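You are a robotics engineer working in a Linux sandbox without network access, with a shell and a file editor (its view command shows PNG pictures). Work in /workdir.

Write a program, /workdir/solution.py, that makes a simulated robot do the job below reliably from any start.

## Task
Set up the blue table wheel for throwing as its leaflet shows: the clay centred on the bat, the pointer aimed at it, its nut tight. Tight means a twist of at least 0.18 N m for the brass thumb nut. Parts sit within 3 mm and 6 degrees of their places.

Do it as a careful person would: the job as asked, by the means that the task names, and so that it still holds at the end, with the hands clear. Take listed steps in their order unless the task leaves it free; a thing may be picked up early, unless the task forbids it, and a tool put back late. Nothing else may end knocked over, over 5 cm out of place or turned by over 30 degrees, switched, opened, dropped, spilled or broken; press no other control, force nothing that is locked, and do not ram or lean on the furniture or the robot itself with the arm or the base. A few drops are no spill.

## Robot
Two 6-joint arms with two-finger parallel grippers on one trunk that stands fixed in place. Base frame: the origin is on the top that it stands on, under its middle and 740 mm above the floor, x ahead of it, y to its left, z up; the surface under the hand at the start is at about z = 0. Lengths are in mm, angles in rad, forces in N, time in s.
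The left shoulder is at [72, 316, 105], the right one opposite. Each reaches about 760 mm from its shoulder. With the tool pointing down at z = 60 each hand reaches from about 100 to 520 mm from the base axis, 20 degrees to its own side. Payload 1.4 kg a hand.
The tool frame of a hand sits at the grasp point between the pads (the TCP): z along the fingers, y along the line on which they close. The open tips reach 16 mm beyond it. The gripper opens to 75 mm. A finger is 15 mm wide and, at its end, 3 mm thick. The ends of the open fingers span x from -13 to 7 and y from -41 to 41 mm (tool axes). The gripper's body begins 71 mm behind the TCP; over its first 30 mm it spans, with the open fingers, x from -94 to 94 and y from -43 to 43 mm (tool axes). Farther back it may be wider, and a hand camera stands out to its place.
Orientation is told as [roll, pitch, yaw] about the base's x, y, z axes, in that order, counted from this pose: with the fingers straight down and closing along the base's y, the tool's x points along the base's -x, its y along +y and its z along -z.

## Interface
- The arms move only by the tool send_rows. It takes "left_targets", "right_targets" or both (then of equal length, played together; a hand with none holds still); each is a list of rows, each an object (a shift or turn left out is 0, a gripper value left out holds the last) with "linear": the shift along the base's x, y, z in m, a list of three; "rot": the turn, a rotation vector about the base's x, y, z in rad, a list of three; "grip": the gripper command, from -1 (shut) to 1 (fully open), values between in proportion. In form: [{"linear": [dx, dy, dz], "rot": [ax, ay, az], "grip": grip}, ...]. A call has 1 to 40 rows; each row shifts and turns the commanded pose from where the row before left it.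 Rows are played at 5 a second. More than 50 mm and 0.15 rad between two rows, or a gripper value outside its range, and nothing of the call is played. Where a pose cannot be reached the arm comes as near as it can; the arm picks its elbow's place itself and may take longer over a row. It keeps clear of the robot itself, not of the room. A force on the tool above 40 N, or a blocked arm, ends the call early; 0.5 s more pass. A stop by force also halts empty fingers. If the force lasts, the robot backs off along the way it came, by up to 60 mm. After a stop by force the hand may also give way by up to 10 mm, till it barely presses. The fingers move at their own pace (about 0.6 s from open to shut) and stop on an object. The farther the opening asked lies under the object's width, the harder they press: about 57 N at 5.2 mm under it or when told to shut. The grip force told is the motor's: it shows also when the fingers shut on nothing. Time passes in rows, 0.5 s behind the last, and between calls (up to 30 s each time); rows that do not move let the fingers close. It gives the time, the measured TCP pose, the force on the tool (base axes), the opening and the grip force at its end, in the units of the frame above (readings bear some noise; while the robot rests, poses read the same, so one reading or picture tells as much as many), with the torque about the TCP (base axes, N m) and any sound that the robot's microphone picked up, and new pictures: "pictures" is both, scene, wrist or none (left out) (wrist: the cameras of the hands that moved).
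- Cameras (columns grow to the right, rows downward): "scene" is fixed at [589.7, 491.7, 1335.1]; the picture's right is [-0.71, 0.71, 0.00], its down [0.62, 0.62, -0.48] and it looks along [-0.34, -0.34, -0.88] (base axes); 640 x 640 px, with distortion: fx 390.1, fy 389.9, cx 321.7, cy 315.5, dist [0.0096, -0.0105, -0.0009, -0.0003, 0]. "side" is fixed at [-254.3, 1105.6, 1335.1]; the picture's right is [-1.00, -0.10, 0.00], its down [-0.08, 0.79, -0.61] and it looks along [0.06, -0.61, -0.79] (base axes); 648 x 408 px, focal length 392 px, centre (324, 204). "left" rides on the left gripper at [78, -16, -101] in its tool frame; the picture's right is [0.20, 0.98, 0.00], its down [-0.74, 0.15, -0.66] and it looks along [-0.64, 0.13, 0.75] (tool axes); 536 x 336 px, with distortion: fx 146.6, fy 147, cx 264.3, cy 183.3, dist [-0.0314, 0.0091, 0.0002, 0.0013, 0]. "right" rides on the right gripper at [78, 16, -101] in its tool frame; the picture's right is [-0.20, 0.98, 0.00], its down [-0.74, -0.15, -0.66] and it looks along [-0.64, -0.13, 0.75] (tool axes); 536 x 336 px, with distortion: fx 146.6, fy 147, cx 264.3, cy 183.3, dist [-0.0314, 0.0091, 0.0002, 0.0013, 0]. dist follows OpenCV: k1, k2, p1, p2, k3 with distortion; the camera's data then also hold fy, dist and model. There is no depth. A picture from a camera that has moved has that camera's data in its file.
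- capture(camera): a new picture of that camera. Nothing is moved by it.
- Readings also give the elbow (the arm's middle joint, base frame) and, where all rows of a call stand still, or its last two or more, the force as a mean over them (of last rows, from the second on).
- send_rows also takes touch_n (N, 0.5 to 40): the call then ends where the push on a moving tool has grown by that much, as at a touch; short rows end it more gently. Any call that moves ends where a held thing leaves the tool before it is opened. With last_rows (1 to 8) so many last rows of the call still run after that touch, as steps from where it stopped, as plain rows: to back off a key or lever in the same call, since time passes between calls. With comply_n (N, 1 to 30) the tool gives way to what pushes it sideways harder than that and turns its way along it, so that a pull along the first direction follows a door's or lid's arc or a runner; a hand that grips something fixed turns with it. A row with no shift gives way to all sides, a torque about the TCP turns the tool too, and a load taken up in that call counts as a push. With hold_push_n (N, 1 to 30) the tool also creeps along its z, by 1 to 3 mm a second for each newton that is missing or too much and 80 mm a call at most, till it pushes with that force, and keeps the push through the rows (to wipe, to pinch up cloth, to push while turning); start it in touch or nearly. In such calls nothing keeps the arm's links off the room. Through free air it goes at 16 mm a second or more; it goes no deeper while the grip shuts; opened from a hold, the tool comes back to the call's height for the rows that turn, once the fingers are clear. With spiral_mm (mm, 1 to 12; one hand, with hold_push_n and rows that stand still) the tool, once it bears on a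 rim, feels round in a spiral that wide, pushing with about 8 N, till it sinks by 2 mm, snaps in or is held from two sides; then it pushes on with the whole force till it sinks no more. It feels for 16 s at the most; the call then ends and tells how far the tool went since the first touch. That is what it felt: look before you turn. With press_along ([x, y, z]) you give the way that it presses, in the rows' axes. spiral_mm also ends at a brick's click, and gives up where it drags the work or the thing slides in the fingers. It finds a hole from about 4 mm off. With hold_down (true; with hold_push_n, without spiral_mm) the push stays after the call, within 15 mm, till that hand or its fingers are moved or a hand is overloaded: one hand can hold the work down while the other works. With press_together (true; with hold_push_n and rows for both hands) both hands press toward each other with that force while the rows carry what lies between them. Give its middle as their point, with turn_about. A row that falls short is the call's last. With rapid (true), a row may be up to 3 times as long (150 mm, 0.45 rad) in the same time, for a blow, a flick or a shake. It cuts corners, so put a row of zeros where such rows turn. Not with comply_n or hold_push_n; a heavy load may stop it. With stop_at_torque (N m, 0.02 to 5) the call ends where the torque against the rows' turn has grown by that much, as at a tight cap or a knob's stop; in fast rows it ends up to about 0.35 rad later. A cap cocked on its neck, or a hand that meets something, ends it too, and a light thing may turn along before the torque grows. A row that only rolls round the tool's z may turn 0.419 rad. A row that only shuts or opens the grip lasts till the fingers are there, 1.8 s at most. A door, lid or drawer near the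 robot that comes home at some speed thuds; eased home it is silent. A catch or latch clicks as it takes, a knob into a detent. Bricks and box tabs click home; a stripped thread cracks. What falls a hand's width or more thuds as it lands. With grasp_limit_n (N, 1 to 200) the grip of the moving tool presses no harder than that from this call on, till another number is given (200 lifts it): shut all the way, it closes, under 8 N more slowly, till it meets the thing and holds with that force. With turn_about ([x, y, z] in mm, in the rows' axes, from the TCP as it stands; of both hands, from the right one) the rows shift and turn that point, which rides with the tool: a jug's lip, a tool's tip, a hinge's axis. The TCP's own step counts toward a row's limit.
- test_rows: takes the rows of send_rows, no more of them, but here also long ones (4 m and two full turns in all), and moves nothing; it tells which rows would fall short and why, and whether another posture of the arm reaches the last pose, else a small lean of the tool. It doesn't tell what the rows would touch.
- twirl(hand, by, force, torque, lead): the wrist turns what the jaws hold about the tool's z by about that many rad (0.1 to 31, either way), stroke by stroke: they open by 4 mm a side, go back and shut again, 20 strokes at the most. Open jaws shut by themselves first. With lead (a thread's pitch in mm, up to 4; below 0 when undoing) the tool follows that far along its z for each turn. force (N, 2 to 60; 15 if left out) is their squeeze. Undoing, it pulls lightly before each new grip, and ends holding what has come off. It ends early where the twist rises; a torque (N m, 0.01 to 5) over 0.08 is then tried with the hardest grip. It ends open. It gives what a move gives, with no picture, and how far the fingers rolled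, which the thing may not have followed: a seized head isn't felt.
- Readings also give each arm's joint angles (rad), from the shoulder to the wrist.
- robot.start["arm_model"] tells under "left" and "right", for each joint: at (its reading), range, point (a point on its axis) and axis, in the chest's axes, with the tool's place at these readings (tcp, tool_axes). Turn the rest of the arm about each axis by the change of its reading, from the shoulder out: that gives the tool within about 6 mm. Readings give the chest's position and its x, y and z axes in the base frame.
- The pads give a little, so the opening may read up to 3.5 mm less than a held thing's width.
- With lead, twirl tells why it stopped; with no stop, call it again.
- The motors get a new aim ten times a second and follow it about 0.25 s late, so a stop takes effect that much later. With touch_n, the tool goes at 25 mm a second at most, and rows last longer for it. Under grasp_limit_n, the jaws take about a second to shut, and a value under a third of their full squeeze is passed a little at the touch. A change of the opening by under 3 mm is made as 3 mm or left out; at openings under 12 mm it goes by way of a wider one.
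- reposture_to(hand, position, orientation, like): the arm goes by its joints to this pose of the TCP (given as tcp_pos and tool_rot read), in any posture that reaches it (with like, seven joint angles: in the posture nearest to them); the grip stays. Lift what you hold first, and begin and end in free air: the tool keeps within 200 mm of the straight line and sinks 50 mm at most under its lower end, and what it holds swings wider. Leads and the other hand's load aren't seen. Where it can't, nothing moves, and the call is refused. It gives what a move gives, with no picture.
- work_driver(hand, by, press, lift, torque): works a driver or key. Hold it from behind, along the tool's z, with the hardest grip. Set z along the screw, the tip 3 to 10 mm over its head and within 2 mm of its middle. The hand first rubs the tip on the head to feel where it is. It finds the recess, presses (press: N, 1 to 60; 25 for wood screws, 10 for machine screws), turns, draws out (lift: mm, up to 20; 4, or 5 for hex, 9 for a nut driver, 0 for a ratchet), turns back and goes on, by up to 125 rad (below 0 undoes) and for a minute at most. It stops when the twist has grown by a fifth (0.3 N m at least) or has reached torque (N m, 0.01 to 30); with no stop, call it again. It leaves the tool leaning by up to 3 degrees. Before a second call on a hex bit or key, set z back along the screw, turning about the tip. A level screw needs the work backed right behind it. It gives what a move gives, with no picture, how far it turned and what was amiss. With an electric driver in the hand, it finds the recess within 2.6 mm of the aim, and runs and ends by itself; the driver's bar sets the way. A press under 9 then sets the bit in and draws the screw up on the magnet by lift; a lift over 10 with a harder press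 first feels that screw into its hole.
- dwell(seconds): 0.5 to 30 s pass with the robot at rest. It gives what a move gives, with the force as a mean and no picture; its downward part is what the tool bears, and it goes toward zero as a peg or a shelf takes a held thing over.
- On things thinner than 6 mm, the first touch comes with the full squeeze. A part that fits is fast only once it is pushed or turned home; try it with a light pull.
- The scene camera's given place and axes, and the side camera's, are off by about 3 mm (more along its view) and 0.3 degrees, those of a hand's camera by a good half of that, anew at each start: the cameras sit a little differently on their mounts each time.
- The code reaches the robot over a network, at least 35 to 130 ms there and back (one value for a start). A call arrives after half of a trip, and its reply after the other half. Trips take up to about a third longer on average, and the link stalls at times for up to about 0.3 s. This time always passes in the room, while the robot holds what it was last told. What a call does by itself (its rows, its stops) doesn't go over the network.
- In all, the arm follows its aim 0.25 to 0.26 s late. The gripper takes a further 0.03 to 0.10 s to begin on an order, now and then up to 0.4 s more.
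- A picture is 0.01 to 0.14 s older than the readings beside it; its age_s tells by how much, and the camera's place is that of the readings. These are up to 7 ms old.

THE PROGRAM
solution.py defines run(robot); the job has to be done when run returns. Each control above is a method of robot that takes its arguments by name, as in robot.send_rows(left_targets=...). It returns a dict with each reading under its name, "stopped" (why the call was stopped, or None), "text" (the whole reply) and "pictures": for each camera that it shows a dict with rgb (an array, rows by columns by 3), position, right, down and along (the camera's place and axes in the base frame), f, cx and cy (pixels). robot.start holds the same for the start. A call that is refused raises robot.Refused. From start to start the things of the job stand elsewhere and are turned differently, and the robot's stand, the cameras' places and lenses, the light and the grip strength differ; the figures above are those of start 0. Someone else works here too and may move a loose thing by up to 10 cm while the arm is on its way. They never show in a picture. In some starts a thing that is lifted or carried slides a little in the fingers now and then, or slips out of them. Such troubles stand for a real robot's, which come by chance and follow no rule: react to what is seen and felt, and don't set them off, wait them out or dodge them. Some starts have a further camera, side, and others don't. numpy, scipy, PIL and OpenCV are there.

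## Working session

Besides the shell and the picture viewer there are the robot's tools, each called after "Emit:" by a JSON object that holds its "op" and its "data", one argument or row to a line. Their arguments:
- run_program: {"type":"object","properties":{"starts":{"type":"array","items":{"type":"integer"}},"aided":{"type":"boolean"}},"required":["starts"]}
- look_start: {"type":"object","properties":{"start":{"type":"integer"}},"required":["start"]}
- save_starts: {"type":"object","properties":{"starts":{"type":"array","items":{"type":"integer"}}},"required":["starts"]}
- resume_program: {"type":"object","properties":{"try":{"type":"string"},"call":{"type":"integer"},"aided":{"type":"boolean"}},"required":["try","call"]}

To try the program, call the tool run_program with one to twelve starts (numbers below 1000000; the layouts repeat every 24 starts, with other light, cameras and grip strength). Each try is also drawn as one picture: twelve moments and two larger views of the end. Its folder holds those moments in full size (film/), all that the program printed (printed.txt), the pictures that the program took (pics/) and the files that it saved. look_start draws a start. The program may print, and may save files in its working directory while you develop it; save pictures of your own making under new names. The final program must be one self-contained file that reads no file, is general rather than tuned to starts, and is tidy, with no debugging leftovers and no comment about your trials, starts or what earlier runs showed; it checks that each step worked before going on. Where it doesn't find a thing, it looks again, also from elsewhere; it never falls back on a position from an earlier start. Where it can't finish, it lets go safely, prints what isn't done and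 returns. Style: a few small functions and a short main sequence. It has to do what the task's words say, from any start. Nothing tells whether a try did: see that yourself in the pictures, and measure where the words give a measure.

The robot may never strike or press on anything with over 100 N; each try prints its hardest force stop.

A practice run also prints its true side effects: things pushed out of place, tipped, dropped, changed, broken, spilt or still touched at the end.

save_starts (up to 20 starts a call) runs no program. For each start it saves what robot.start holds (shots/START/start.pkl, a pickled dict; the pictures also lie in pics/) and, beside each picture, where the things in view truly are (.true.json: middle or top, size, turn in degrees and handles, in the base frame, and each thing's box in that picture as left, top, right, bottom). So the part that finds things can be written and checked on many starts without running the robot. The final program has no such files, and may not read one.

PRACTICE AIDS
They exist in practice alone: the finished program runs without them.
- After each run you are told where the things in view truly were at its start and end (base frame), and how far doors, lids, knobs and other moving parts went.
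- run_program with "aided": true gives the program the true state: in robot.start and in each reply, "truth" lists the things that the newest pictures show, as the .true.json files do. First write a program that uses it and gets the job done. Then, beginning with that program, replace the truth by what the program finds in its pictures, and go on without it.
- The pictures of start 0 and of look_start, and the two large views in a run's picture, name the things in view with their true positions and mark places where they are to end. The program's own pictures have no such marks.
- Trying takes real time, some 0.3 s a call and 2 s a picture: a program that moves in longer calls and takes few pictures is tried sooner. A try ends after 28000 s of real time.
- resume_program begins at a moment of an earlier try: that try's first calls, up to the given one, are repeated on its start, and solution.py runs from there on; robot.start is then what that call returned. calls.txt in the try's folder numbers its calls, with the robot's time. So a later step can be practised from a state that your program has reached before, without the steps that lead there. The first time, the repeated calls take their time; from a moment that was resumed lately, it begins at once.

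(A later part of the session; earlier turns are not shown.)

```bash
cd /workdir && sed -n 450,950p solution.py
```

```text
THERE = 0.45  # the share that shows it to be still in its place
FOUND = 0.51  # and to be in a new one; a large thing needs more
SWELL = 1.0  # pixels
BLURS = (8, 8, 5, 3, 2, 2, 1)


def gradients(image):
    return [cv2.Sobel(np.float32(image), -1, *order, scale=1 / 8) for order in ((1, 0), (0, 1))]


def gain_for(picture):
    """The factor that brings a camera's edges to a standard strength."""
    return float(70 / np.percentile(norm(np.dstack(gradients(picture['rgb'])), axis=2), 98))


def unhidden(eye, points, bodies):
    """Which of the points none of the bodies hides from the eye."""
    seen = np.ones(len(points), bool)
    for body in bodies:
        to_body = inv(body.pose)
        seen[seen] = ~body.shape.hides(place(to_body, eye), place(to_body, points[seen]))
    return seen


def search(sights, T, moves, doubt, blurs=BLURS):
    """Breeds from some motions of a body at T the one that brings its edges onto those in the pictures."""
    chance, firm = np.random.default_rng(0), inv(doubt)
    sights = [(view, E[::len(E) // 120 + 1]) for view, E in sights if len(E)]
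    stiffness = sum(view.stiffness(E, T) for view, E in sights) / len(sights)
    for r in blurs:
        score = sum(view.nearness(E, T, moves, r) for view, E in sights) / len(sights) - 0.003 * (moves @ firm * moves).sum(1)
        best = moves[np.argsort(-score)[:60]]
        spread = np.linalg.cholesky(inv(4 * firm + stiffness / (0.3 * r) ** 2))
        moves = np.vstack([best, np.repeat(best, 14, 0) + chance.normal(size=(840, 6)) @ spread.T])
    return score.max(), best[0]


class Match(NamedTuple):
    fit: float      # the share of the edges in sight that were found
    support: float  # how many these are
    pose: np.ndarray
    move: np.ndarray
    information: np.ndarray
    pull: np.ndarray


class View:
    """A picture, with the camera's body and the things that may block its sight."""

    def __init__(self, picture, gain, camera, hand, things, balls):
        self.gain, self.camera, self.hand, self.things, self.balls = gain, camera, hand, things, balls
        self.image = picture['rgb'].astype(np.float32)
        self.size = np.array(self.image.shape[1::-1])
        self.focal = np.array([picture['f'], picture.get('fy', picture['f'])])
        self.centre = np.array([picture['cx'], picture['cy']])
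        self.dist = [float(k) for k in picture.get('dist', np.zeros(5))]
        self.unexplained, self.tinted = np.ones((2, *self.image.shape[:2]), np.float32)

    def pixels(self, points):
        """Where points, given in the camera's frame, lie in the picture."""
        depth = np.maximum(points[..., 2], 1e-3)
        x, y = (points[..., 0] / depth).clip(-3, 3), (points[..., 1] / depth).clip(-3, 3)
        k1, k2, p1, p2, k3 = self.dist
        r = np.minimum(x * x + y * y, 5)
        gain = 1 + r * (k1 + r * (k2 + r * k3))
        return np.stack([x * gain + 2 * p1 * x * y + p2 * (r + 2 * x * x),
                         y * gain + p1 * (r + 2 * y * y) + 2 * p2 * x * y], -1) * self.focal + self.centre

    def index(self, uv):
        return tuple(np.int32(uv[..., k] + 0.5).clip(0, self.size[k] - 1) for k in (1, 0))

    def covers(self, uv):
        return ((uv > 2) & (uv < self.size - 3)).all(-1)

    def in_sight(self, body, points):
        """Which of the points, given in the base frame, are in the picture and not hidden by another body."""
        camera = self.camera.pose
        Q = place(inv(camera), points)
        seen = self.covers(self.pixels(Q)) & (Q[:, 2] > 20)
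        for ball in self.balls[norm(self.balls[:, :3] - camera[:3, 3], axis=1) < norm(Q, axis=1).max(initial=0) + 40]:
            seen &= ~crosses(camera[:3, 3], points, ball[:3], ball[3])
        seen[seen] = unhidden(camera[:3, 3], points[seen], [other for other in self.hand + self.things if other is not body])
        return seen

    def edges(self, body, T, alone=False):
        """The creases and outlines that are in sight with the body at T."""
        E, eye = body.shape.edges, place(inv(T), self.camera.pose[:3, 3])
        rays = eye - E[:, :3]
        E = E[((E[:, 6:9] * E[:, 9:]).sum(1) < 0.6) | ((rays * E[:, 6:9]).sum(1) * (rays * E[:, 9:]).sum(1) < 0)]
        E = E if alone else E[self.in_sight(body, place(T, E[:, :3]))]
        return E[~body.shape.hides(eye, E[:, :3])] if body.shape.grow < 0 else E

    def project(self, E, T):
        """The edges' pixels, normals and weights, and how a motion of their body shifts the pixels."""
        T = inv(self.camera.pose) @ T
        Q = place(T, E[:, :3])
        uv = self.pixels(Q)
        along = self.pixels(Q + E[:, 3:6] @ T[:3, :3].T) - uv
        slope = np.stack([(self.pixels(Q + 0.1 * axis) - uv) * 10 for axis in T[:3, :3].T], 2)
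        return (uv, unit(along) @ [[0, 1], [-1, 0]], np.minimum(norm(along, axis=1), 2.5) / 2.5,
                np.concatenate([slope, np.cross(E[:, None, :3], slope)], 2))

    def edge_maps(self):
        """For each blur and each of eight directions: how near each pixel is to such an edge."""
        gx, gy = gradients(self.image * self.gain)
        xx, xy, yy = [(a * b).sum(2) for a, b in ((gx, gx), (gx, gy), (gy, gy))]
        power = [c * c * xx + 2 * c * s * xy + s * s * yy for c, s in np.float32([np.cos(turns(16)), np.sin(turns(16))]).T[:8]]
        strength = [self.unexplained * self.tinted * p / (p + 50) * (p / (xx + yy + 1)) ** 3 for p in power]
        return {r: np.array([cv2.GaussianBlur(cv2.dilate(s, np.ones((r | 1, r | 1))), (0, 0), r / 2) -
                             0.6 * cv2.blur(cv2.dilate(s, np.ones((r | 1, r | 1))), (31, 31)) for s in strength])
                for r in set(BLURS)}

    def blank_known(self):
        """Keeps the known things' edges, and all of those that have none, out of the edge maps."""
        for body in self.things:
            self.unexplained[self.index(self.project(self.edges(body, body.pose), body.pose)[0])] = 0
            for solid in body.shape.solids * (not len(body.shape.edges)):
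                Q = place(inv(self.camera.pose) @ body.pose, solid.edges[:, :3])
                Q = Q[Q[:, 2] > 0.35 * np.abs(Q[:, :2]).max(1)]
                if len(Q):
                    cv2.fillConvexPoly(self.unexplained, cv2.convexHull(np.int32(self.pixels(Q))), 0)
        self.unexplained = cv2.erode(self.unexplained, np.ones((4, 4)))

    def stiffness(self, E, T):
        """The mean square by which a motion of the body shifts its edges across themselves."""
        _, across, weight, J = self.project(E, T)
        J = np.einsum('ni,nij->nj', across, J)
        return J.T * weight @ J / weight.sum()

    def nearness(self, E, T, moves, blur):
        """For each motion of the body: how near its edges come to like ones in the picture."""
        weight, T = self.project(E, T)[2], inv(self.camera.pose) @ T
        turned = np.float32(Rotation.from_rotvec(-moves[:, 3:]).as_matrix() @ T[:3, :3].T)
        Q = np.float32(E[:, :3]) @ turned + np.float32(place(T, moves[:, None, :3]))
        uv = self.pixels(Q)
        along = self.pixels(Q + np.float32(E[:, 3:6]) @ turned) - uv
        way = np.int32(np.arctan2(along[..., 1], along[..., 0]) * 8 / np.pi + 12.5) % 8
        return (self.edge_maps[blur][(way, *self.index(uv))] * self.covers(uv)) @ weight / weight.sum()

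    def nearest_edge(self, uv, across, reach):
        """The distance across to the likeliest edge at each pixel, and the edge's strength."""
        s = np.arange(-reach.max() - 1, reach.max() + 1.1, 0.5)
        grid, along = uv[:, None] + across[:, None] * s[:, None], across[:, None, ::-1] * [1, -1]
        profile = sum(cv2.remap(self.image, np.float32(grid + k * along), None, cv2.INTER_CUBIC,
                                borderMode=cv2.BORDER_REPLICATE) for k in (-0.9, 0, 0.9)) / 3
        slope = norm(profile[:, 2:] - profile[:, :-2], axis=2) * self.gain
        a, b, c = slope[:, :-2], slope[:, 1:-1], slope[:, 2:]
        where = s[2:-2] + 0.25 * (c - a) / np.maximum(2 * b - a - c, 1e-6)
        b = b * ((b > a) & (b >= c) & (np.abs(where) < reach[:, None]))
        best = np.arange(len(uv)), (np.minimum(b, 25) * np.exp(-(s[2:-2] / reach[:, None]) ** 2)).argmax(1)
        return where[best] * (b[best] > 0), b[best] ** 2 / (b[best] ** 2 + 100)

    def refine(self, body, move, doubt, reaches):
        """Fits the body to the nearest edges, starting from a motion of it."""
        for k, reach in enumerate(reaches):
            T = body.pose @ step(move)
            if k % 4 == 0:
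                E = self.edges(body, T)
            if len(E) < 6:
                return Match(0.0, 0.0, T, move, np.zeros((6, 6)), np.zeros(6))
            uv, across, length, J = self.project(E, T)
            J = np.einsum('ni,nij->nj', across, J)
            reach = 1.6 + np.minimum(2.5 * np.sqrt((J @ doubt * J).sum(1)), reach)
            miss, strength = self.nearest_edge(uv, across, reach)
            length, strength = length * (self.unexplained[self.index(uv)] + 1e-3), strength * self.tinted[self.index(uv)]
            weight = length * strength / ((0.3 * reach) ** 2 + miss ** 2)
            # Blur makes a thing look stouter or slimmer, which must not be taken for its distance.
            swell = (unit(J[:, :3]) * unit(E[:, 6:9] + E[:, 9:])).sum(1)
            J = J - np.outer(swell, swell * weight @ J) / (swell ** 2 @ weight + 1 / SWELL ** 2)
            information, pull = J.T * weight @ J, J.T * weight @ miss
            last, move = move, np.linalg.solve(inv(doubt) + information, pull + information @ move)
        fit = np.average(strength * (np.abs(miss) < 0.9), weights=length)
        # Errors that many edges share set a floor under what one picture can tell.
        ray, size = place(inv(T), self.camera.pose[:3, 3]) - body.shape.middle, norm(uv.std(0)) + 1
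        floor = np.diag([0.08 ** 2] * 3 + [(0.15 / size) ** 2] * 3)
        floor[:3, :3] += np.outer(ray, ray) * (0.25 / size) ** 2
        A = adjoint(pose(body.shape.middle)) * max(1, 0.75 / (fit + 0.01)) ** 3
        soften = inv(np.eye(6) + information @ A @ floor @ A.T)
        return Match(fit, fit * length.sum(), T, last, soften @ information, soften @ pull)

    def match(self, body, thorough):
        """The best fit near the body's pose; a thorough one also tries farther off."""
        A = body.motion_against(self.camera)
        doubt = A @ body.belief.cov @ A.T + 1e-4 * np.diag(SURPRISE ** 2)
        best = self.refine(body, np.zeros(6), doubt, (8, 6, 4, 3, 2, 1, 0.5, 0))
        if thorough and 0 < best.fit < 0.85:
            doubt = 2 * doubt + body.spread(*body.slack)
            moves = np.random.default_rng(0).normal(size=(2000, 6)) @ np.linalg.cholesky(doubt).T
            _, move = search([(self, self.edges(body, body.pose))], body.pose, moves, doubt)
            other = self.refine(body, move, doubt, (2, 2, 1, 1, 0.5, 0))
            if other.support > best.support + 18 * body.held and other.fit > best.fit + (0.15 if body.held else 0.04):
                if body.parent and other.fit > best.fit + 0.15:
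                    body.loosen(*body.slack)
                return other
        return best

    def run_out(self, post):
        """How far the post has slid along itself. Only its foot tells: the first step in colour down its plain face."""
        (x, y, _), (z, aside) = place(inv(post.pose), self.camera.pose[:3, 3]), np.mgrid[20:-70:-1, -3:4]
        face = place(post.pose @ spin(np.arctan2(y, x)), np.stack([np.full(z.shape, 6), aside, z], -1))
        uv = np.float32(self.pixels(place(inv(self.camera.pose), face)))
        colours = self.gain * cv2.remap(self.image, uv, None, cv2.INTER_LINEAR).mean(1)
        slope = norm(np.gradient(colours, axis=0), axis=1) / (norm(np.gradient(uv[:, 3], axis=0), axis=1) + 1e-3)
        foot = z[((slope > 8) & (slope > np.roll(slope, -1))).argmax(), 0]
        return (1.7 - foot) * self.in_sight(post, face[:20, 3]).all()

    def observe(self, body, thorough=False, match=None):
        """Corrects the belief by the body's edges; gives the share of them that fits."""
        match, belief = match or self.match(body, thorough), body.belief
        if match.fit > SEEN:
            prior, seen = belief.mean.copy(), inv(self.camera.pose) @ match.pose
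            for _ in range(3):
                A = body.motion_against(self.camera)
                gain = belief.cov @ A.T @ inv(np.eye(6) + match.information @ A @ belief.cov @ A.T)
                error = offset(np.eye(4), inv(body.pose) @ self.camera.pose @ seen) + A @ (belief.mean - prior)
                belief.mean = prior + gain @ (match.pull + match.information @ error)
            cov = belief.cov - gain @ match.information @ A @ belief.cov
            belief.cov = (cov + cov.T) / 2
        return match.fit


# ------------------------------------------------------------------- the arms

PLAY = np.array([0.003, 0.0016, 0.0016, 0.003, 0.003, 0.0035])
# Joint offsets, sag for each N m, play, and the shift and turn of the arm's foot and of its tool.
MODEL_MEAN = np.r_[[0] * 6, [0, 0.0008, 0.0012, 0.004, 0.013, -0.015], [0] * 6, [2, 0, -1.5, 0, -0.015, 0], [0] * 6]
MODEL_SIGMA = np.r_[[0.008, 0.01, 0.012, 0.045, 0.035, 0.04], [0.001, 0.0008, 0.0012, 0.005, 0.007, 0.015], PLAY,
                    [2, 2, 3, 0.005, 0.008, 0.003], [2, 2, 2, 0.006, 0.006, 0.012]]
NO_LOAD = (0, 0, 0), 0.0


def rows_along(poses, grip):
    rows = [offset(A, B) for A, B in zip(poses, poses[1:])]
    return [dict(linear=list(v[:3] / 1000), rot=list(v[3:]), **({} if grip is None else {'grip': grip})) for v in rows]


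def grip_for(opening):
    return None if opening is None else float(np.clip(opening / 37.5 - 1, -1, 1))


def least_gap(points, solids):
    return min([points[:, 2].min()] + [solid.gap(place(to_solid, points)).min() for to_solid, _, solid in solids])


def room(balls, solids, spare=0.0):
    """The least gap from the balls to the table and the solids, as a share of the gap that they need."""
    points, size, need = balls[:, :3], balls[:, 3], 0.5 + balls[:, 3] / 3 + spare
    least = ((points[:, 2] - size) / need).min()
    for entry in solids:
        if isinstance(entry, np.ndarray):
            gap = (cdist(points, entry[:, :3]) - entry[:, 3]).min(1)
            least = min(least, ((gap - size) / need).min())
            continue
        to_solid, middle, solid = entry
        near = norm(points - middle, axis=1) < solid.radius + size + need
        if near.any():
            least = min(least, ((solid.gap(place(to_solid, points[near])) - size[near]) / need[near]).min())
    return min(least, 1.0)


class Arm:
    """An arm and its hand. Its pose is where the tool truly is, its reading what the motors tell."""

    def __init__(self, cell, side):
        self.cell, self.side, self.belief = cell, side, cell.belief
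        self.chain = Chain(1 if side == 'right' else -1)
        self.index = self.belief.add(MODEL_SIGMA)
        self.plays = itertools.cycle([self.belief.add(PLAY) for _ in range(5)] + [self.index[12:18]])
        self.hold, self.payload, self.q, self.balked = None, NO_LOAD, np.zeros(6), []
        self.fingers = {s: Body(self.belief, np.eye(4), parent=self, shape=FINGERS[s], name='finger') for s in FINGERS}
        self.palm = Body(self.belief, np.eye(4), parent=self, shape=PALM, name='palm')
        self.read(cell.robot.start)
        self.assume_errors()
        picture = cell.robot.start['pictures'][side]
        camera = pose(picture['position'])
        camera[:3, :3] = Rotation.from_matrix(np.transpose([picture[k] for k in ('right', 'down', 'along')])).as_matrix()
        self.camera = Body(self.belief, inv(self.reading) @ camera, [1.7] * 3 + [0.003] * 3, self)
        self.gain, self.parked = gain_for(picture), self.bulk(self.lookout(-25 * self.chain.sign))

    def assume_errors(self):
        """The joints' offsets turn the tool by some degrees, but shift it only a little where it starts."""
        screws, A = self.chain.screws(self.frames), np.eye(30)
        A[18:21, :6] = np.cross(self.reading[:3, 3], screws[3:].T).T - screws[:3]
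        self.belief.mean[self.index] = MODEL_MEAN
        self.belief.cov[np.ix_(self.index, self.index)] = A * MODEL_SIGMA ** 2 @ A.T

    def read(self, reply):
        self.reading = pose(reply[self.side + '_tcp_pos'], Rotation.from_euler('xyz', reply[self.side + '_tool_rot']).as_rotvec()) @ DOWN
        self.opening, self.force = reply[self.side + '_grip_width'], np.array(reply[self.side + '_contact_force'])
        self.twist = reply[self.side + '_wrist_torque'][2]
        q, _ = self.chain.joints(self.reading)
        self.belief.fade(self.index[12:18], np.exp(-np.abs(q - self.q) / 0.15), PLAY)
        self.q, self.frames = q, self.chain.frames(q)
        self.loads = self.chain.loads(self.frames, self.payload)
        for side, finger in self.fingers.items():
            finger.T = pose(side * self.opening / 2 * Y)

    def true_pose(self, q, loads):
        offsets, sag, play, foot, tip = self.belief.mean[self.index].reshape(5, 6)
        return step(foot) @ self.chain.frames(q + offsets + sag * loads + play)[6] @ step(tip)

    @property
    def pose(self):
        return self.true_pose(self.q, self.loads)

    def jacobian(self):
        J, screws = np.zeros((6, len(self.belief.mean))), self.chain.screws(self.frames)
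        J[:, self.index] = np.hstack([screws, screws * self.loads, screws, np.eye(6), adjoint(self.pose)])
        return J

    def aim(self, T):
        """The reading at which the tool truly is at T."""
        A = T
        for _ in range(3):
            q, _ = self.chain.joints(A)
            frames = self.chain.frames(q)
            A = frames[6] @ inv(self.true_pose(q, self.chain.loads(frames, self.payload))) @ T
        return A

    def balls(self, frames=None, T=None, opening=None):
        """Balls that fill the arm and its hand, as they are or with the tool at T."""
        frames, T = (self.frames, self.pose) if frames is None else (frames, T)
        hand = place_balls(T, hand_balls(round(self.opening if opening is None else opening), self.chain.sign))
        return np.vstack([hand] + [place_balls(frames[k], balls) for k, balls in ARM_BALLS.items()])

    def lookout(self, azimuth, out=0.0):
        """The frames with the hand high over the top and its camera looking down."""
        return self.chain.frames(np.array([self.chain.sign * azimuth * DEG, out, 1.35 - out, 1.4, np.pi / 2, 0]))

    def bulk(self, frames):
        """Balls that the other arm keeps out of when this one stands so."""
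        upper_arm = place_balls(frames[1], np.array([(0, 0, z, 40 if z > 0 else 62) for z in range(-80, 300, 68)]))
        return np.vstack([self.balls(frames, frames[6], 75)[-17:], upper_arm]) + [0, 0, 0, 65]

    @property
    def other(self):
        return next(arm for arm in self.cell.arms if arm is not self)

    @property
    def held(self):
        return [thing for thing in self.cell.things if thing.parent is self]

    def posture(self, T):
        """The joint angles for a true pose, and how far they and their readings are from the limits."""
        q, margin = self.chain.joints(T)
        return q, min(margin + 0.02, self.chain.joints(self.aim(T))[1]) if -0.02 < margin < 0.25 else margin

    def ease(self, T, opening, solids):
        """How well the arm can stand with its tool at T: 1 is in comfort, below 0 not at all."""
        q, margin = self.posture(T)
        if margin < 0.03:
            return margin - 0.03
        balls = self.balls(self.chain.frames(q), T, opening)
        from_foot = norm(place(T, self.camera.T[:3, 3])[:2] - self.chain.links[0, :2])
        ease = min((margin - 0.03) / 0.15, max(0.1, from_foot / 50 - 1.7), room(balls, solids + [self.other.parked]))
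        return ease * 0.3 ** sum(apart(T, other) < 20 for other in self.balked)

    def travel(self, T, opening=None):
        """Goes to the true pose T in an arc by the joints, clear of everything."""
        for _ in range(3):
            stopped = self.send([self.chain.frames(q)[6] for q in self.route(T, opening)[1:]], opening)['stopped']
            if norm(offset(self.pose, T)[:3]) < 18:
                return
            if stopped:
                break
        self.balked.append(T)
        raise Failed(f'the {self.side} arm was held up on its way ({stopped or "out of reach"})')

    def route(self, T, opening):
        """The lowest arc that has room."""
        solids, best = self.cell.solids(self.held) + [self.other.bulk(self.other.frames)], (-np.inf, None)
        for knots in self.detours(self.aim(T)):
            path = self.arc(knots)
            best = max(best, (self.clearance(path, opening, solids), path), key=lambda b: b[0])
            if best[0] > 0.85:
                break
        if best[0] < -0.1:
            self.balked.append(T)
            raise Failed(f'no clear way for the {self.side} arm')
        return best[1]

    def detours(self, reading):
        """Fours of postures that span ever higher ways to a reading: first over both ends, then with the arm drawn in."""
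        chance, (goal, _) = np.random.default_rng(0), self.chain.joints(reading)
        for rise in np.linspace(0, 300, 50):
            over = [self.chain.joints(lifted(T, rise * chance.uniform(0.3, 1)))[0] for T in (self.reading, reading)]
            yield np.array([self.q, *over, goal])
        for rise in np.linspace(0.2, 1.6, 100):
            high = np.r_[chance.uniform([-0.7, 0.7, 1.0], [0.3, 1.3, 1.4]), np.pi / 2]
            knots = self.q + np.outer([0, *chance.uniform([0, 0.7], [0.3, 1]), 1], goal - self.q)
            knots[1:3, 1:5] += rise * chance.uniform(0.3, 1, (2, 1)) * (high - knots[1:3, 1:5])
            yield knots

    def arc(self, knots):
        """Postures along the curve that four postures span, a row apart, slow at both ends."""
        def curve(n):
            t = np.linspace(0, 1, n + 1)[:, None]
            t = t - 0.7 * np.sin(2 * np.pi * t) / (2 * np.pi)
            blend = np.hstack([(1 - t) ** 3, 3 * t * (1 - t) ** 2, 3 * t * t * (1 - t), t ** 3])
            return (blend @ knots).clip(np.minimum(LOWER + 0.13, ends.min(0)), np.maximum(UPPER - 0.13, ends.max(0)))
        ends = knots[::3].clip(LOWER + 0.02, UPPER - 0.02)
        poses = [self.chain.frames(q)[6] for q in curve(12)]
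        steps = np.array([offset(A, B) for A, B in zip(poses, poses[1:])])
        return curve(int(12 * max(norm(steps[:, :3], axis=1).max() / 40, norm(steps[:, 3:], axis=1).max() / 0.125)) + 2)

    def clearance(self, path, opening, solids):
        """The room for the arm and its load along a path; it needs more, the farther it is from the ends."""
        frames = [self.chain.frames(q) for q in path]
        load = [np.c_[place(part.local, part.shape.points), np.zeros(len(part.shape.points))] for part in self.held]
        balls, spare = [], []
        for row, (q, F) in enumerate(zip(path[1:], frames[1:])):
            T = self.true_pose(q, self.chain.loads(F, self.payload))
            away = min(apart(F[6], end[6]) for end in (frames[0], frames[-1]))
            balls.append(np.vstack([self.balls(F, T, opening if row > 1 else None)] + [place_balls(T, b) for b in load]))
            spare.append(np.full(len(balls[-1]), min(0.35 * away, 20)))
        return room(np.vstack(balls), solids, np.concatenate(spare))

    def call(self, control, **options):
        reply = getattr(self.cell.robot, control)(**options)
        for arm in self.cell.arms:
            arm.read(reply)
        return reply

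    def send(self, readings, opening=None, **options):
        """Goes through these readings, a row to each; gives the last reply."""
        rows = rows_along([self.reading, *readings], grip_for(opening))
        for k in range(0, len(rows), 40):
            reply = self.call('send_rows', **{self.side + '_targets': rows[k:k + 40]}, **options)
            if self.held and (self.opening < self.hold.grasp.width / 2 or 'left the tool' in (reply['stopped'] or '')):
                raise Lost(self.held[0], 'slipped out of the fingers')
            if reply['stopped']:
                break
        return reply

    def move(self, T, opening=None, pace=25, **options):
        """Goes straight to the true pose T, by pace mm a row."""
        v = offset(self.reading, self.chain.within_range(self.aim(self.chain.within_range(T))))
        n = int(max(norm(v[:3]) / pace, norm(v[3:]) / 0.12)) + 1
        return self.send([shifted(self.reading, v * (k + 1) / n) for k in range(n)], opening, **options)

    def reach(self, T, within=0.7, **options):
        """Moves to T and takes up what the soft joints leave undone, unless something is in the way."""
        for share in (1, 0.7, 0.6, 0.6, 0.5):
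            way = norm(offset(self.pose, T)[:3])
            stopped = self.move(between(self.pose, T, share), **options)['stopped']
            left = offset(self.pose, T)
            if stopped or norm(left[:3]) > max(7, 0.7 * way) or norm(left * [1, 1, 0.6, 40, 40, 40]) < within:
                break

    def swing(self, centre, angle, sink=0.0, **options):
        """Turns the hand about the upright through a point."""
        start, shares = self.pose, np.linspace(0, 1, int(abs(angle) / 0.1) + 2)[1:]
        poses = [pose(centre - sink * min(4 * s, 1) * Z, angle * s * Z) @ pose(-centre) @ start for s in shares]
        return self.send([self.aim(T) for T in poses], **options)

    def grip(self, opening, **options):
        return self.send([self.reading], opening, **options)

    def frozen(self):
        """The camera, the palm and the fingers, tied to the present posture."""
        still, bodies = copy.copy(self), [copy.copy(body) for body in (self.camera, self.palm, *self.fingers.values())]
        for body in bodies:
            body.parent = still
        return bodies

    def view(self, picture=None):
        picture = picture or self.grip(None, pictures='wrist')['pictures'][self.side]
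        (camera, *hand), others = self.frozen(), self.other.balls()
        return View(picture, self.gain, camera, hand + self.other.frozen()[2:], self.cell.things, others[others[:, 3] > 8])

    def snapshot(self, *wanted):
        """Looks, and gives the view for later use; it keeps the joints' present play to itself."""
        view = self.view()
        self.look(*wanted, view=view)
        self.index = np.r_[self.index[:12], next(self.plays), self.index[18:]]
        self.belief.fade(self.index[12:18], 0, PLAY)
        return view

    def look(self, *wanted, view=None):
        """Takes a picture and learns from all that it shows; gives how well each thing fits."""
        view = view or self.view()
        if self.opening > 60 and not self.held:
            for finger in view.hand[1:3]:
                view.observe(finger)
        eye = self.camera.pose[:3, 3]
        near = [b for b in self.cell.things if b not in wanted and norm(b.pose[:3, 3] - eye) < 450 + b.shape.radius]
        fits = {body: view.observe(body, body in wanted) for body in [*wanted, *near]}
        for part in self.held:
            if part.name == 'post' and fits[part] > THERE and (fall := view.run_out(part)) > 3:
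                part.T = part.T @ pose(-fall * Z)
                part.loosen([0, 0, fall / 2, 0, 0, 0], part.pose)
                part.loosen(*part.slack)
                fits[part] = view.observe(part)
        return fits


# ------------------------------------------------------------ finding the parts

NO_EDGES = np.zeros((0, 12))
# What stands round the wheel and must be left alone: its leaflet, the next counter with its stock, the other kit.
```

```bash
cd /workdir && sed -n 950,1380p solution.py
```

```text
# What stands round the wheel and must be left alone: its leaflet, the next counter with its stock, the other kit.
BENCH = Shape(Solid(np.vstack([block(110, 216, 0, 0, 316), block(36, 216, 285, 285, 390)])),
              Solid(block(450, 300, 0, 20, 0, 760)), Solid(block(245, 175, 0, 78, -80, 675)),
              *[Solid(rod(24, 0, top, x, -500)) for x, top in ((-120, 11), (-42, 11), (36, 11), (115, 39))],
              Solid(block(140, 35, 0, 75, 0, -595)), Solid(block(160, 100, 0, 200, 0, -750)),
              Solid(np.vstack([block(120, 220, 0, 0, 296, -760), block(40, 220, 290, 290, 376, -760)])), edges=NO_EDGES)
TRUNK = Shape(Solid(block(40, 40, 0, 900)), *[Solid(points) for y in (300, -300) for points in
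                                               (block(40, 105, 0, 12, 60, y), rod(63, 0, 185, 60, y))], edges=NO_EDGES)
REST = Shape(*[Solid(block(55, 6, -28, 0, y=y)) for y in (36, -36)], Solid(block(6, 30, -28, -18)))
IN_RACK = [('pin', (-50, 0, 30)), ('pin', (-5, 0, 30)), ('post', (45, 0, 4))]
GRID = 3
FAR_EDGE = 750
TONES = np.array([(1 / 3, 1 / 3, 1 / 3), (1, -1.22, 0.22), (0.133, 1.133, -0.867)])


class Looks(NamedTuple):
    """How a part shows on the top. Colours are brightness, redness and yellowness against the top's."""
    colour: tuple
    spread: tuple
    level: float          # the height of its outline over its origin
    headings: np.ndarray  # those that look different
    feet: tuple = (0,)    # the heights at which it may lie

    def likeness(self, colours, leeway=1.0):
        return np.exp(-np.square(np.square((colours - self.colour) / self.spread / leeway)).sum(2))


LOOKS = {
    'wheel': Looks((-0.2, -0.62, -0.76), (1, 0.35, 0.4), DECK, np.arange(-40, 41, 10) * DEG),
    'pan': Looks((0.5, -0.115, -0.16), (0.9, 0.06, 0.18), 20, turns(24)),
    'head': Looks((0.6, -0.13, -0.22), (0.6, 0.06, 0.15), 20, turns(18) / 2),
    'bat': Looks((-0.3, 0.6, -0.16), (1, 0.3, 0.3), 9, turns(18) / 2, (28, 0)),
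    'rack': Looks((0.3, 0, 0.16), (0.45, 0.06, 0.1), 30, turns(36)),
    'pointer': Looks((-1.3, -0.05, -0.85), (0.9, 0.3, 0.45), 7, turns(36)),
    'ball': Looks((-0.1, -0.08, 0.25), (0.8, 0.045, 0.15), 22, turns(1)),
    'nut': Looks((-0.45, -0.08, 0.8), (0.8, 0.25, 0.45), 10, turns(1)),
    'pin': Looks((0.2, -0.09, -0.3), (0.9, 0.09, 0.15), 8, turns(1)),
    'post': Looks((0.2, -0.1, -0.31), (0.7, 0.08, 0.15), 12, turns(1)),
}


@functools.lru_cache
def stencil(name, heading):
    """Weights that are positive on a part's outline from above and negative round it."""
    shape, gap = SHAPES[name], round(LOOKS[name].level / 2.5 / GRID)
    n = int(norm(shape.points[:, :2], axis=1).max() / GRID) + gap + 4
    points = np.stack(np.mgrid[-n:n + 1, -n:n + 1, -1:0], -1).reshape(-1, 3) * GRID @ spin(heading)[:3, :3]
    inside = shape.hides(3000 * Z, points).reshape(2 * n + 1, -1)
    away = cv2.distanceTransform(np.uint8(~inside), cv2.DIST_L2, 5)
    ring = (away > gap) & (away <= gap + 3)
    return inside / inside.sum() - 0.8 * ring / ring.sum()


@functools.lru_cache
def plane(level):
    """A grid of points at one height over the top."""
    x, y = np.mgrid[20:780:GRID, -520:950:GRID]
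    return np.stack([x, y, np.full(x.shape, level)], -1)


def sharpness(view, points):
    """How well the picture shows these points of the top; 0 where something known hides the top."""
    eye = view.camera.pose[:3, 3]
    rays = points.reshape(-1, 3) - eye
    weight = (-rays[:, 2] * 500 ** 2 / norm(rays, axis=1) ** 3) ** 2
    weight *= (rays[:, 2] < 0) & (weight > 0.03)
    weight[weight > 0] *= view.in_sight(None, eye + (rays * (0.5 - eye[2]) / rays[:, 2:])[weight > 0])
    return np.minimum(weight, 2).reshape(points.shape[:-1])


def tones(view, points):
    uv = np.float32(view.pixels(place(inv(view.camera.pose), points)))
    return np.log(cv2.remap(view.image, uv, None, cv2.INTER_LINEAR) + 8) @ TONES.T


def top_colour(view):
    points = plane(0)[::4, ::4]
    seen, colour = tones(view, points)[sharpness(view, points) > 0], np.array([4.45, 0.18, 2.46])
    for width in (0.07, 0.06, 0.04, 0.04):
        alike = (np.abs(seen - colour) < [1, width, 2 * width]).all(1)
        colour = np.median(seen[alike], 0) if alike.any() else colour
    return colour


def focus(view, part):
    """From now on only those edges count fully in the picture that can be the part's."""
    view.blank_known()
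    if not part.shape.large:
        likeness = LOOKS[part.name].likeness(np.log(cv2.blur(view.image, (3, 3)) + 8) @ TONES.T - top_colour(view), 1.3)
        view.tinted = cv2.dilate(np.float32(2 * likeness).clip(0.35, 1), np.ones((9, 9)))


def guesses(views, name):
    """The few poses at which a part's outline covers its colour best, each with its score."""
    looks, maps = LOOKS[name], []
    for foot in looks.feet:
        points, likeness, total = plane(foot + looks.level), 0, 0.05
        for view in views:
            weight = cv2.resize(sharpness(view, points[1::3, 1::3]), points.shape[1::-1])
            likeness += weight * looks.likeness(tones(view, points) - top_colour(view))
            total += weight
        maps.append([cv2.filter2D(np.float32(likeness / total), -1, stencil(name, a), borderType=cv2.BORDER_CONSTANT)
                     for a in looks.headings])
    scores = np.array(maps)
    least = max(0.15, 0.75 * scores.max())
    for _ in range(4):
        f, k, i, j = np.unravel_index(scores.argmax(), scores.shape)
        if scores[f, k, i, j] > least:
            yield pose([*points[i, j, :2], looks.feet[f]], looks.headings[k] * Z), scores[f, k, i, j]
        scores[f, np.cos(looks.headings - looks.headings[k]) > 0.95, max(i - 6, 0):i + 7, max(j - 6, 0):j + 7] = 0


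def dropped(points, middle, moves, tilt, relief):
    """Gives each motion of a part about its middle the height and lean at which the part rests on the relief."""
    chance, points = np.random.default_rng(0), np.float32(points[::len(points) // 120 + 1])
    moves[:, 2] = np.inf
    for lean in tilt * np.array([0, 1, 1, 1, 0.7, 0.7, 0.5, 0.5, 0.3, 0.3, 0.2]):
        trial = moves + chance.normal(size=moves.shape) * [0, 0, 0, lean, lean, 0]
        turned = points @ np.float32(Rotation.from_rotvec(-trial[:, 3:]).as_matrix())
        i, j = [np.int32((turned[..., k] + trial[:, k:k + 1] + middle[k] - plane(0)[0, 0, k]) / GRID + 0.5)
                .clip(0, relief.shape[k] - 1) for k in (0, 1)]
        trial[:, 2] = (relief[i, j] - turned[..., 2]).max(1)
        moves = np.where(trial[:, 2:3] < moves[:, 2:3], trial, moves)
    return moves


class Cell:
    """The robot, the things that it has seen and those that it still misses."""

    def __init__(self, robot):
        self.robot, self.belief = robot, Belief()
        self.things = [Body(self.belief, np.eye(4), shape=TRUNK)]
        self.arms = [Arm(self, side) for side in ('left', 'right')]
        self.missing = [Body(self.belief, None, np.ones(6), shape=SHAPES[name], name=name)
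                        for name in ('wheel', 'head', 'pan', 'pan', 'bat', 'rack', 'pointer', 'ball', 'nut')]

    def named(self, name):
        return [thing for thing in self.things if thing.name == name]

    def solids(self, without=()):
        posed = [(thing.pose, solid) for thing in self.things if thing not in without for solid in thing.shape.solids]
        return [(inv(T), place(T, solid.middle), solid) for T, solid in posed]

    def seek(self, views):
        """Looks for the missing parts in these pictures."""
        sigma = [6, 6, 0.2, 0.002, 0.002, 0.12]
        for part in list(self.missing):
            if part.name != 'wheel' and not self.named('wheel'):
                break
            best = 0, None, []
            for T, score in guesses(views, part.name):
                part.put(T, sigma)
                worth = {view: sharpness(view, place(T, part.shape.points)).mean() for view in views}
                good = sorted([view for view in views if worth[view] > 0.1 * max(worth.values())], key=worth.get)[::-1]
                fit = np.mean([view.match(part, True).fit for view in good[:2]] or 0)
                if fit > (0.2 if part.name == 'ball' else 0.45):
                    best = max(best, (fit + score, T, good), key=lambda b: b[0])
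            if best[0]:
                part.put(best[1], sigma)
                first, *rest = best[2]
                match = first.match(part, True)
                part.loosen([50, 50, 0, 0, 0, 0.3], part.pose)
                first.observe(part, match=match)
                for view in rest:
                    view.observe(part, True)
                self.enter(part)

    def enter(self, part):
        """Adds a part that was found, and what goes with it."""
        self.missing.remove(part)
        self.things.append(part)
        if part.name == 'wheel':
            self.things.append(Body(self.belief, np.eye(4), parent=part, shape=BENCH))
        if part.name == 'bat' and part.pose[2, 3] > 20:
            self.things.append(Body(self.belief, part.pose, [2, 2, 0.5, 0.005, 0.005, 0.05], shape=REST, name='rest'))
        if part.name == 'rack':
            part.shape = SHAPES['bare rack']
            self.things += [Body(self.belief, pose(at), [0.5, 0.5, 0.2, 0.01, 0.01, 0.03], part, SHAPES[name], name)
                            for name, at in IN_RACK]

    def ground(self, points):
        """The height of the parts that lie at each of these points of the top."""
        height, parts = np.zeros(len(points)), [thing for thing in self.things if thing.name]
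        for rise in 2.0 ** np.arange(7, -2, -1):
            height += rise * ~unhidden(1e5 * Z, points + np.outer(height + rise, Z), parts)
        return height

    def bears(self, part, T, within):
        """Whether the part could lie at T: on the top or on another part, and inside nothing."""
        points, fixed = place(T, part.shape.points), [thing for thing in self.things if not thing.name]
        return (points[:, 0].max() < FAR_EDGE and least_gap(points, self.solids()) > -within
                and least_gap(points, self.solids(fixed)) < within)

    def levelled(self, part, T, lie):
        """The pose near T at which the part lies level so."""
        middle, (x, y, _) = place(T, part.shape.middle), (T @ inv(lie))[:3, 0]
        T = pose(middle * [1, 1, 0], np.arctan2(y, x) * Z) @ pose(-place(lie, part.shape.middle) * [1, 1, 0]) @ lie
        points = place(T, part.shape.points)
        return lifted(T, np.percentile(self.ground(points * [1, 1, 0]), 85))

    def hunt(self, part, lies, views, point, reach):
        """The likeliest poses for a part that lies about a point in one of several ways, level or not."""
        chance, size, found = np.random.default_rng(0), part.shape.radius, []
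        tilt, relief = 0.3 if size > 50 else 0.03, self.ground(plane(0).reshape(-1, 3)).reshape(plane(0).shape[:2])
        for lie, heading in itertools.product(lies, turns(12)):
            middle = pose(place(lie, part.shape.middle))
            T, A = pose(point, heading * Z) @ inv(middle) @ lie, adjoint(inv(lie) @ middle @ spin(-heading))
            moves = chance.normal(size=(min(150 * reach, 9000), 6)) * [reach, reach, 0, 0, 0, 0.2]
            moves = dropped(place(T, part.shape.points) - point, point, moves, tilt, relief) @ A.T
            doubt = A * np.square([2 * reach, 2 * reach, 150, tilt, tilt, 0.3]) @ A.T
            score, move = search([(view, view.edges(part, T, alone=True)) for view in views], T, moves, doubt,
                                 [r for r in BLURS[:-1] if r < max(4, size / 5)])
            found.append((score, T @ step(move), lie))
        return [(T, lie) for _, T, lie in sorted(found, key=lambda f: -f[0]) if self.bears(part, T, 12)]


# --------------------------------------------------------------------- grasps

PAD = np.array([(7.1, 0, -40), (7.1, 0, 16), (-3.5, 0, 16), (-53, 0, -40)])


def pinch(point, heading, tilt, depth, lean=0.0):
    """The tool with its pads centred on a point and reaching some depth below it."""
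    outline = place(tool((0, 0, 0), 0, tilt), PAD)
    low = outline[:, 2].argmin()
    z = outline[low, 2] + depth
    x = np.mean([np.interp(z, side[:, 2], side[:, 0]) for side in (outline[low::-1], outline[low:])])
    return pose(point, heading * Z) @ spin(lean, X) @ tool((-x, 0, -z), 0, tilt)


class Grasp(NamedTuple):
    tool: np.ndarray   # in the part's frame
    askew: np.ndarray  # the same before the fingers have lined the part up
    point: np.ndarray  # between the pads
    width: float
    cost: float
    lie: np.ndarray    # how the part rests when it is taken so


# The ways in which a part may rest on a level face.
UPRIGHT = np.eye(4)
ROD_SIDE, PIN_OVER = pose(6 * Z, np.pi / 2 * Y), pose(10 * Z, np.pi * Y)
NUT_SIDE, NUT_OVER = pose(13.2 * Z, np.pi / 2 * Y), pose(14.2 * Z, np.pi * Y)
POINTER_END, POINTER_OVER = pose(11 * Z, -np.pi / 2 * Y), pose(14.8 * Z, np.pi * X)
POINTER_SIDES = [pose(11 * Z, side * np.pi / 2 * X) for side in (1, -1)]
STEEP = range(-40, 56, 5)
SKEWS = -0.2, -0.1, 0.1, 0.2
SPOTS = (0, 220), (-100, -235), (-40, -215), (-30, 290), (-80, 215), (-50, 380)  # from the wheel's middle


def grasps(spots, width, depth, tilts, best_tilt, lie=UPRIGHT, skews=()):
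    """All pinches at the spots (point, heading, lean, cost) of a part that rests so."""
    found = []
    for (point, heading, lean, cost), tilt, skew in itertools.product(spots, tilts, (0, *skews)):
        point = np.array(point, float)
        T = inv(lie) @ pinch(place(lie, point), heading, tilt * DEG, depth, lean)
        askew = pose(point + abs(skew) * width / 2 * lie[2, 2] * Z, skew * X) @ pose(-point) @ T
        found.append(Grasp(T, askew, point, width, cost + abs(tilt - best_tilt) / 120 + 0.8 * abs(skew) ** 0.5, lie))
    return found


def around(point, n, first=0.0, cost=0.0):
    return [(point, first + a, 0, cost) for a in turns(n)]


class Kind(NamedTuple):
    """How a part is handled."""
    grasps: list
    gap: float       # from each open finger to the part
    force: float     # the most that it is squeezed with
    mass: float
    symmetry: int    # how many turns about its axis look the same
    sink: float      # how far it goes down onto its seat
    waits: tuple = (UPRIGHT,)  # how it may be put down between two grasps


KINDS = {
    'pan': Kind(grasps([((118.6 * np.cos(a), 118.6 * np.sin(a), 32), a + side * np.pi / 2, side * 0.185, abs(a - np.pi / 2) / 3)
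                        for a in np.arange(30, 151, 10) * DEG for side in (1, -1)], 3.8, 14, range(-10, 51, 10), 15),
                12, 200, 0.15, 1, 16),
    'head': Kind(grasps(around((0, 0, 20), 2, np.pi / 2), 52, 12, range(10, 31, 5), 20) +
                 grasps(around((0, 0, 20), 2, np.pi / 2, 0.6), 52, 12, (0, 5, 35, 40), 20), 8, 200, 0.4, 2, 18),
    'pin': Kind(grasps(around((0, 0, 5), 24), 12, 3, range(0, 61, 10), 10) +
                grasps(around((0, 0, 8), 2) + around((0, 0, 10.5), 2, 0, 0.1), 12, 4, STEEP, -30, ROD_SIDE, (-0.5, -0.25, 0.25, 0.5)) +
                grasps(around((0, 0, 3), 24), 12, 4.5, STEEP, 45, PIN_OVER), 9, 200, 0, 24, 12, (ROD_SIDE,)),
    'bat': Kind(grasps(around((69.5, 0, 9), 2, np.pi / 2) + around((-69.5, 0, 9), 2, np.pi / 2), 17, 7.5, range(-5, 56, 5), 15),
                7.5, 200, 0.2, 2, 10),
    'ball': Kind(grasps(around((0, 0, 19), 24), 52, 8, range(0, 51, 10), 15), 12, 6, 0.12, 24, 0),
    'post': Kind(grasps([spot for z in (50, 65, 80, 100) for spot in around((0, 0, z), 4, 0, z / 400)], 12, 10, range(30, 81, 5), 45) +
                 grasps([spot for z in (60, 80, 100) for spot in around((0, 0, z), 2, 0, z / 400)], 12, 4, STEEP, -20,
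                        ROD_SIDE, (-0.3, 0.3)), 19, 200, 0.05, 4, 30, (ROD_SIDE,)),
    'pointer': Kind(grasps(around((0, 0, 8), 2), 22, 5.5, range(-10, 56, 5), 20, skews=SKEWS) +
                    grasps([spot for x in (30, 45, 60) for spot in around((x, 0, 5), 2, 0, x / 150)], 12, 3.5, range(-10, 56, 5), 20,
                           skews=SKEWS) +
                    grasps(around((40, 0, 5), 2), 12, 4, range(-60, 41, 5), -40, POINTER_END) +
                    grasps(around((45, 0, 5), 2), 12, 4, STEEP, 0, POINTER_OVER) +
                    [g for lie in POINTER_SIDES for g in grasps(around((45, 0, 5), 2), 9, 4, STEEP, 0, lie)],
                    8, 200, 0.02, 1, 26, (UPRIGHT, POINTER_END)),
    'nut': Kind(grasps(around((0, 0, 8.5), 24), 26.4, 4.5, range(10, 56, 5), 25) +
                grasps(around((0, 0, 9.5), 2), 26.4, 4.5, STEEP, -30, NUT_SIDE) +
                grasps(around((0, 0, 8), 24), 26.4, 3.5, STEEP, 45, NUT_OVER), 10, 200, 0.05, 24, 4.5, (UPRIGHT, NUT_SIDE)),
}


def lies_of(name):
    return list({id(grasp.lie): grasp.lie for grasp in KINDS[name].grasps}.values()) if name in KINDS else [UPRIGHT]


def backed_off(T, name, up=Z):
    """Where the open hand goes after it has let go of a part."""
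    return lifted(T, 10) @ pose(-50 * Z) if name == 'post' else pose((50 if name == 'ball' else 32) * up) @ T


def approach(T, grasp, name):
    """Where the open hand waits before it takes a part, which may lean."""
    return backed_off(T, name, (T @ inv(grasp.lie @ grasp.tool))[:3, 2])


def like(T, name):
    return [T @ spin(a) for a in turns(KINDS[name].symmetry)]


def drop_at(spot):
    """A part that is not upright may be let go this far over the top."""
    return 0 if spot[2, 2] > 0.9 else 10


class Hold(NamedTuple):
    merit: float
    arm: Arm
    grasp: Grasp
    opening: float


class Planner:
    """Chooses the hand and the grasp for a part."""

    def __init__(self, cell, part):
        self.cell, self.part, self.kind = cell, part, KINDS[part.name]
        self.solids, self.known = cell.solids([part]), {}

    def ease(self, hold, T, rise, taking=False):
        if T[2, 2] > 0 or abs(T[2, 1]) > 0.7:
            return -1.0
        key, name = (hold.arm.side, hold.opening, rise, taking, (T.round(2) + 0.0).tobytes()), self.part.name
            ease = 1.0
            for at in (T, lifted(T, max(rise + 7, 16)), approach(T, hold.grasp, name) if taking else backed_off(T, name)):
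                if ease > 0:
                    ease = min(ease, hold.arm.ease(at, hold.opening, self.solids))
            self.known[key] = ease

    def sift(self, holds, poses, rise, taking=False):
        """Those of the holds that also serve at one of the poses, best first."""
        rated = [(hold, max(self.ease(hold, T @ (hold.grasp.askew if taking else hold.grasp.tool), rise, taking) for T in poses))
                 for hold in holds]
        return sorted([hold._replace(merit=min(hold.merit, ease - hold.grasp.cost)) for hold, ease in rated if ease > 0],
                      key=lambda hold: -hold.merit)

    def holds(self, lie):
        gap = self.kind.gap if lie is UPRIGHT else 7
        return [Hold(1 - grasp.cost, arm, grasp, grasp.width + 2 * gap)
                for grasp in self.kind.grasps if grasp.lie is lie for arm in self.cell.arms]

    def takes(self, T):
        """How the part rests at T, and the holds with which it can be taken from there."""
        lie = max(lies_of(self.part.name), key=lambda lie: (T @ inv(lie))[2, 2])
        return lie, self.sift(self.holds(lie), [T], self.kind.sink * (lie is UPRIGHT), taking=True)

    def plan(self, T, seats, detour=True):
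        """(merit, hold, spot): the hold for the part at T, and where to put it down if it can't go to a seat in one."""
        now, first = self.takes(T)
        best = max([(hold.merit, hold, None) for hold in self.sift(first, seats, self.kind.sink)[:1]] + [(-9, None, None)],
                   key=lambda way: way[0])
        for lie in self.kind.waits:
            if best[0] < 0.3 and first and (lie is UPRIGHT or now is not UPRIGHT):
                last = self.sift([hold for hold in self.holds(lie) if hold.merit > 0.3], seats, self.kind.sink)[:24]
                for spot in self.spots(lie):
                    onward = self.sift(last, [spot], 0)
                    hither = onward and onward[0].merit - 0.35 > best[0] and self.bring(first[:30 if lie is now else 120], spot)
                    if hither and min(hither[0].merit, onward[0].merit) - 0.35 > best[0]:
                        best = min(hither[0].merit, onward[0].merit) - 0.35, hither[0], spot
        for spot in self.spots(now, *self.kind.waits) if detour and first and best[1] is None else ():
            hither = self.bring(first[:60], spot)
            if hither and self.plan(spot, seats, False)[0] > -0.3:
                return hither[0].merit, hither[0], spot
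        return best

    def nudges(self):
        """Ways to push the part along with the shut fingertips: merit, arm, the tool against the part and its shift."""
        T, points = self.part.pose, place(self.part.pose, self.part.shape.edges[:, :3])
        foot, all_solids = np.r_[self.part.middle[:2], points[:, 2].min() + 3.5], self.cell.solids()
        for length, angle in itertools.product((35, 70), turns(16)):
            way, (along, aside) = spin(angle)[:3, 0], ((points - foot) @ spin(angle)[:3, :2]).T
            path, start = np.outer(np.linspace(0, length, 8), way), foot + (along[abs(aside) < 10].min() - 9) * way
            if min(least_gap(points[::3] + shift + 2 * Z, self.solids) for shift in path[1:]) > 0:
                gain = np.log(len(self.takes(pose(path[-2]) @ T)[1]) + 2.2 - way[0])
                for arm, heading, tilt in itertools.product(self.cell.arms, turns(12), (-0.3, 0, 0.3, 0.6, 0.9)):
                    tips = pinch(start, heading, tilt, 0)
                    if arm.ease(tips, 0, all_solids) > 0:
                        ease = min(arm.ease(pose(shift) @ tips, 0, self.solids) for shift in (25 * Z, *path[::-2], path[0]))
                        yield gain * min(ease, arm.ease(tips, 0, all_solids)), arm, inv(T) @ tips, path[-1]

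    def bring(self, holds, spot):
        return self.sift(holds, like(lifted(spot, drop_at(spot)), self.part.name), 0)

    def spots(self, *lies):
        """Free places round the wheel where the part may wait."""
        wheel = self.cell.named('wheel')[0].pose
        for lie, (x, y) in itertools.product(lies, SPOTS):
            centred = pose(-place(lie, self.part.shape.middle) * [1, 1, 0]) @ lie
            for heading in turns(24)[:24 // self.kind.symmetry] if lie is UPRIGHT else turns(12):
                spot = pose(place(wheel, np.array([x, y, 0])) * [1, 1, 0], heading * Z) @ centred
                if self.is_free(spot):
                    yield spot

    def is_free(self, spot):
        points = place(lifted(spot, 16), self.part.shape.points)
        return room(np.c_[points, np.zeros(len(points))], self.solids, 15) > 0.95


# ------------------------------------------------------------------- handling

HOME = 2.3  # a part that is this near the bottom of its seat is in
RUN_OUT = 22  # room for the post to slide down in the fingers on its way
SEATED = np.array([0.7, 0.7, 0.3, 0.02, 0.02, 0.03])
# How far short of its seat and aside a part lands, try by try. As it presses, the soft wrist slides it ahead.
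LANDINGS = [(0, 0), (0, 0), (2.7, 0), (2.7, -1), (0, 0), (3.5, 1.2), (3.5, -2), (0, 0), (2, 0), (2.7, 2.2)]
# Where the hands look from: the side, the arm's heading in degrees and how far it leans out.
OVERVIEWS = [[('left', 30, 0), ('left', 0, 0.5), ('left', -5, 0), ('left', -50, 0), ('right', 45, 0), ('right', 10, 0.1)],
```

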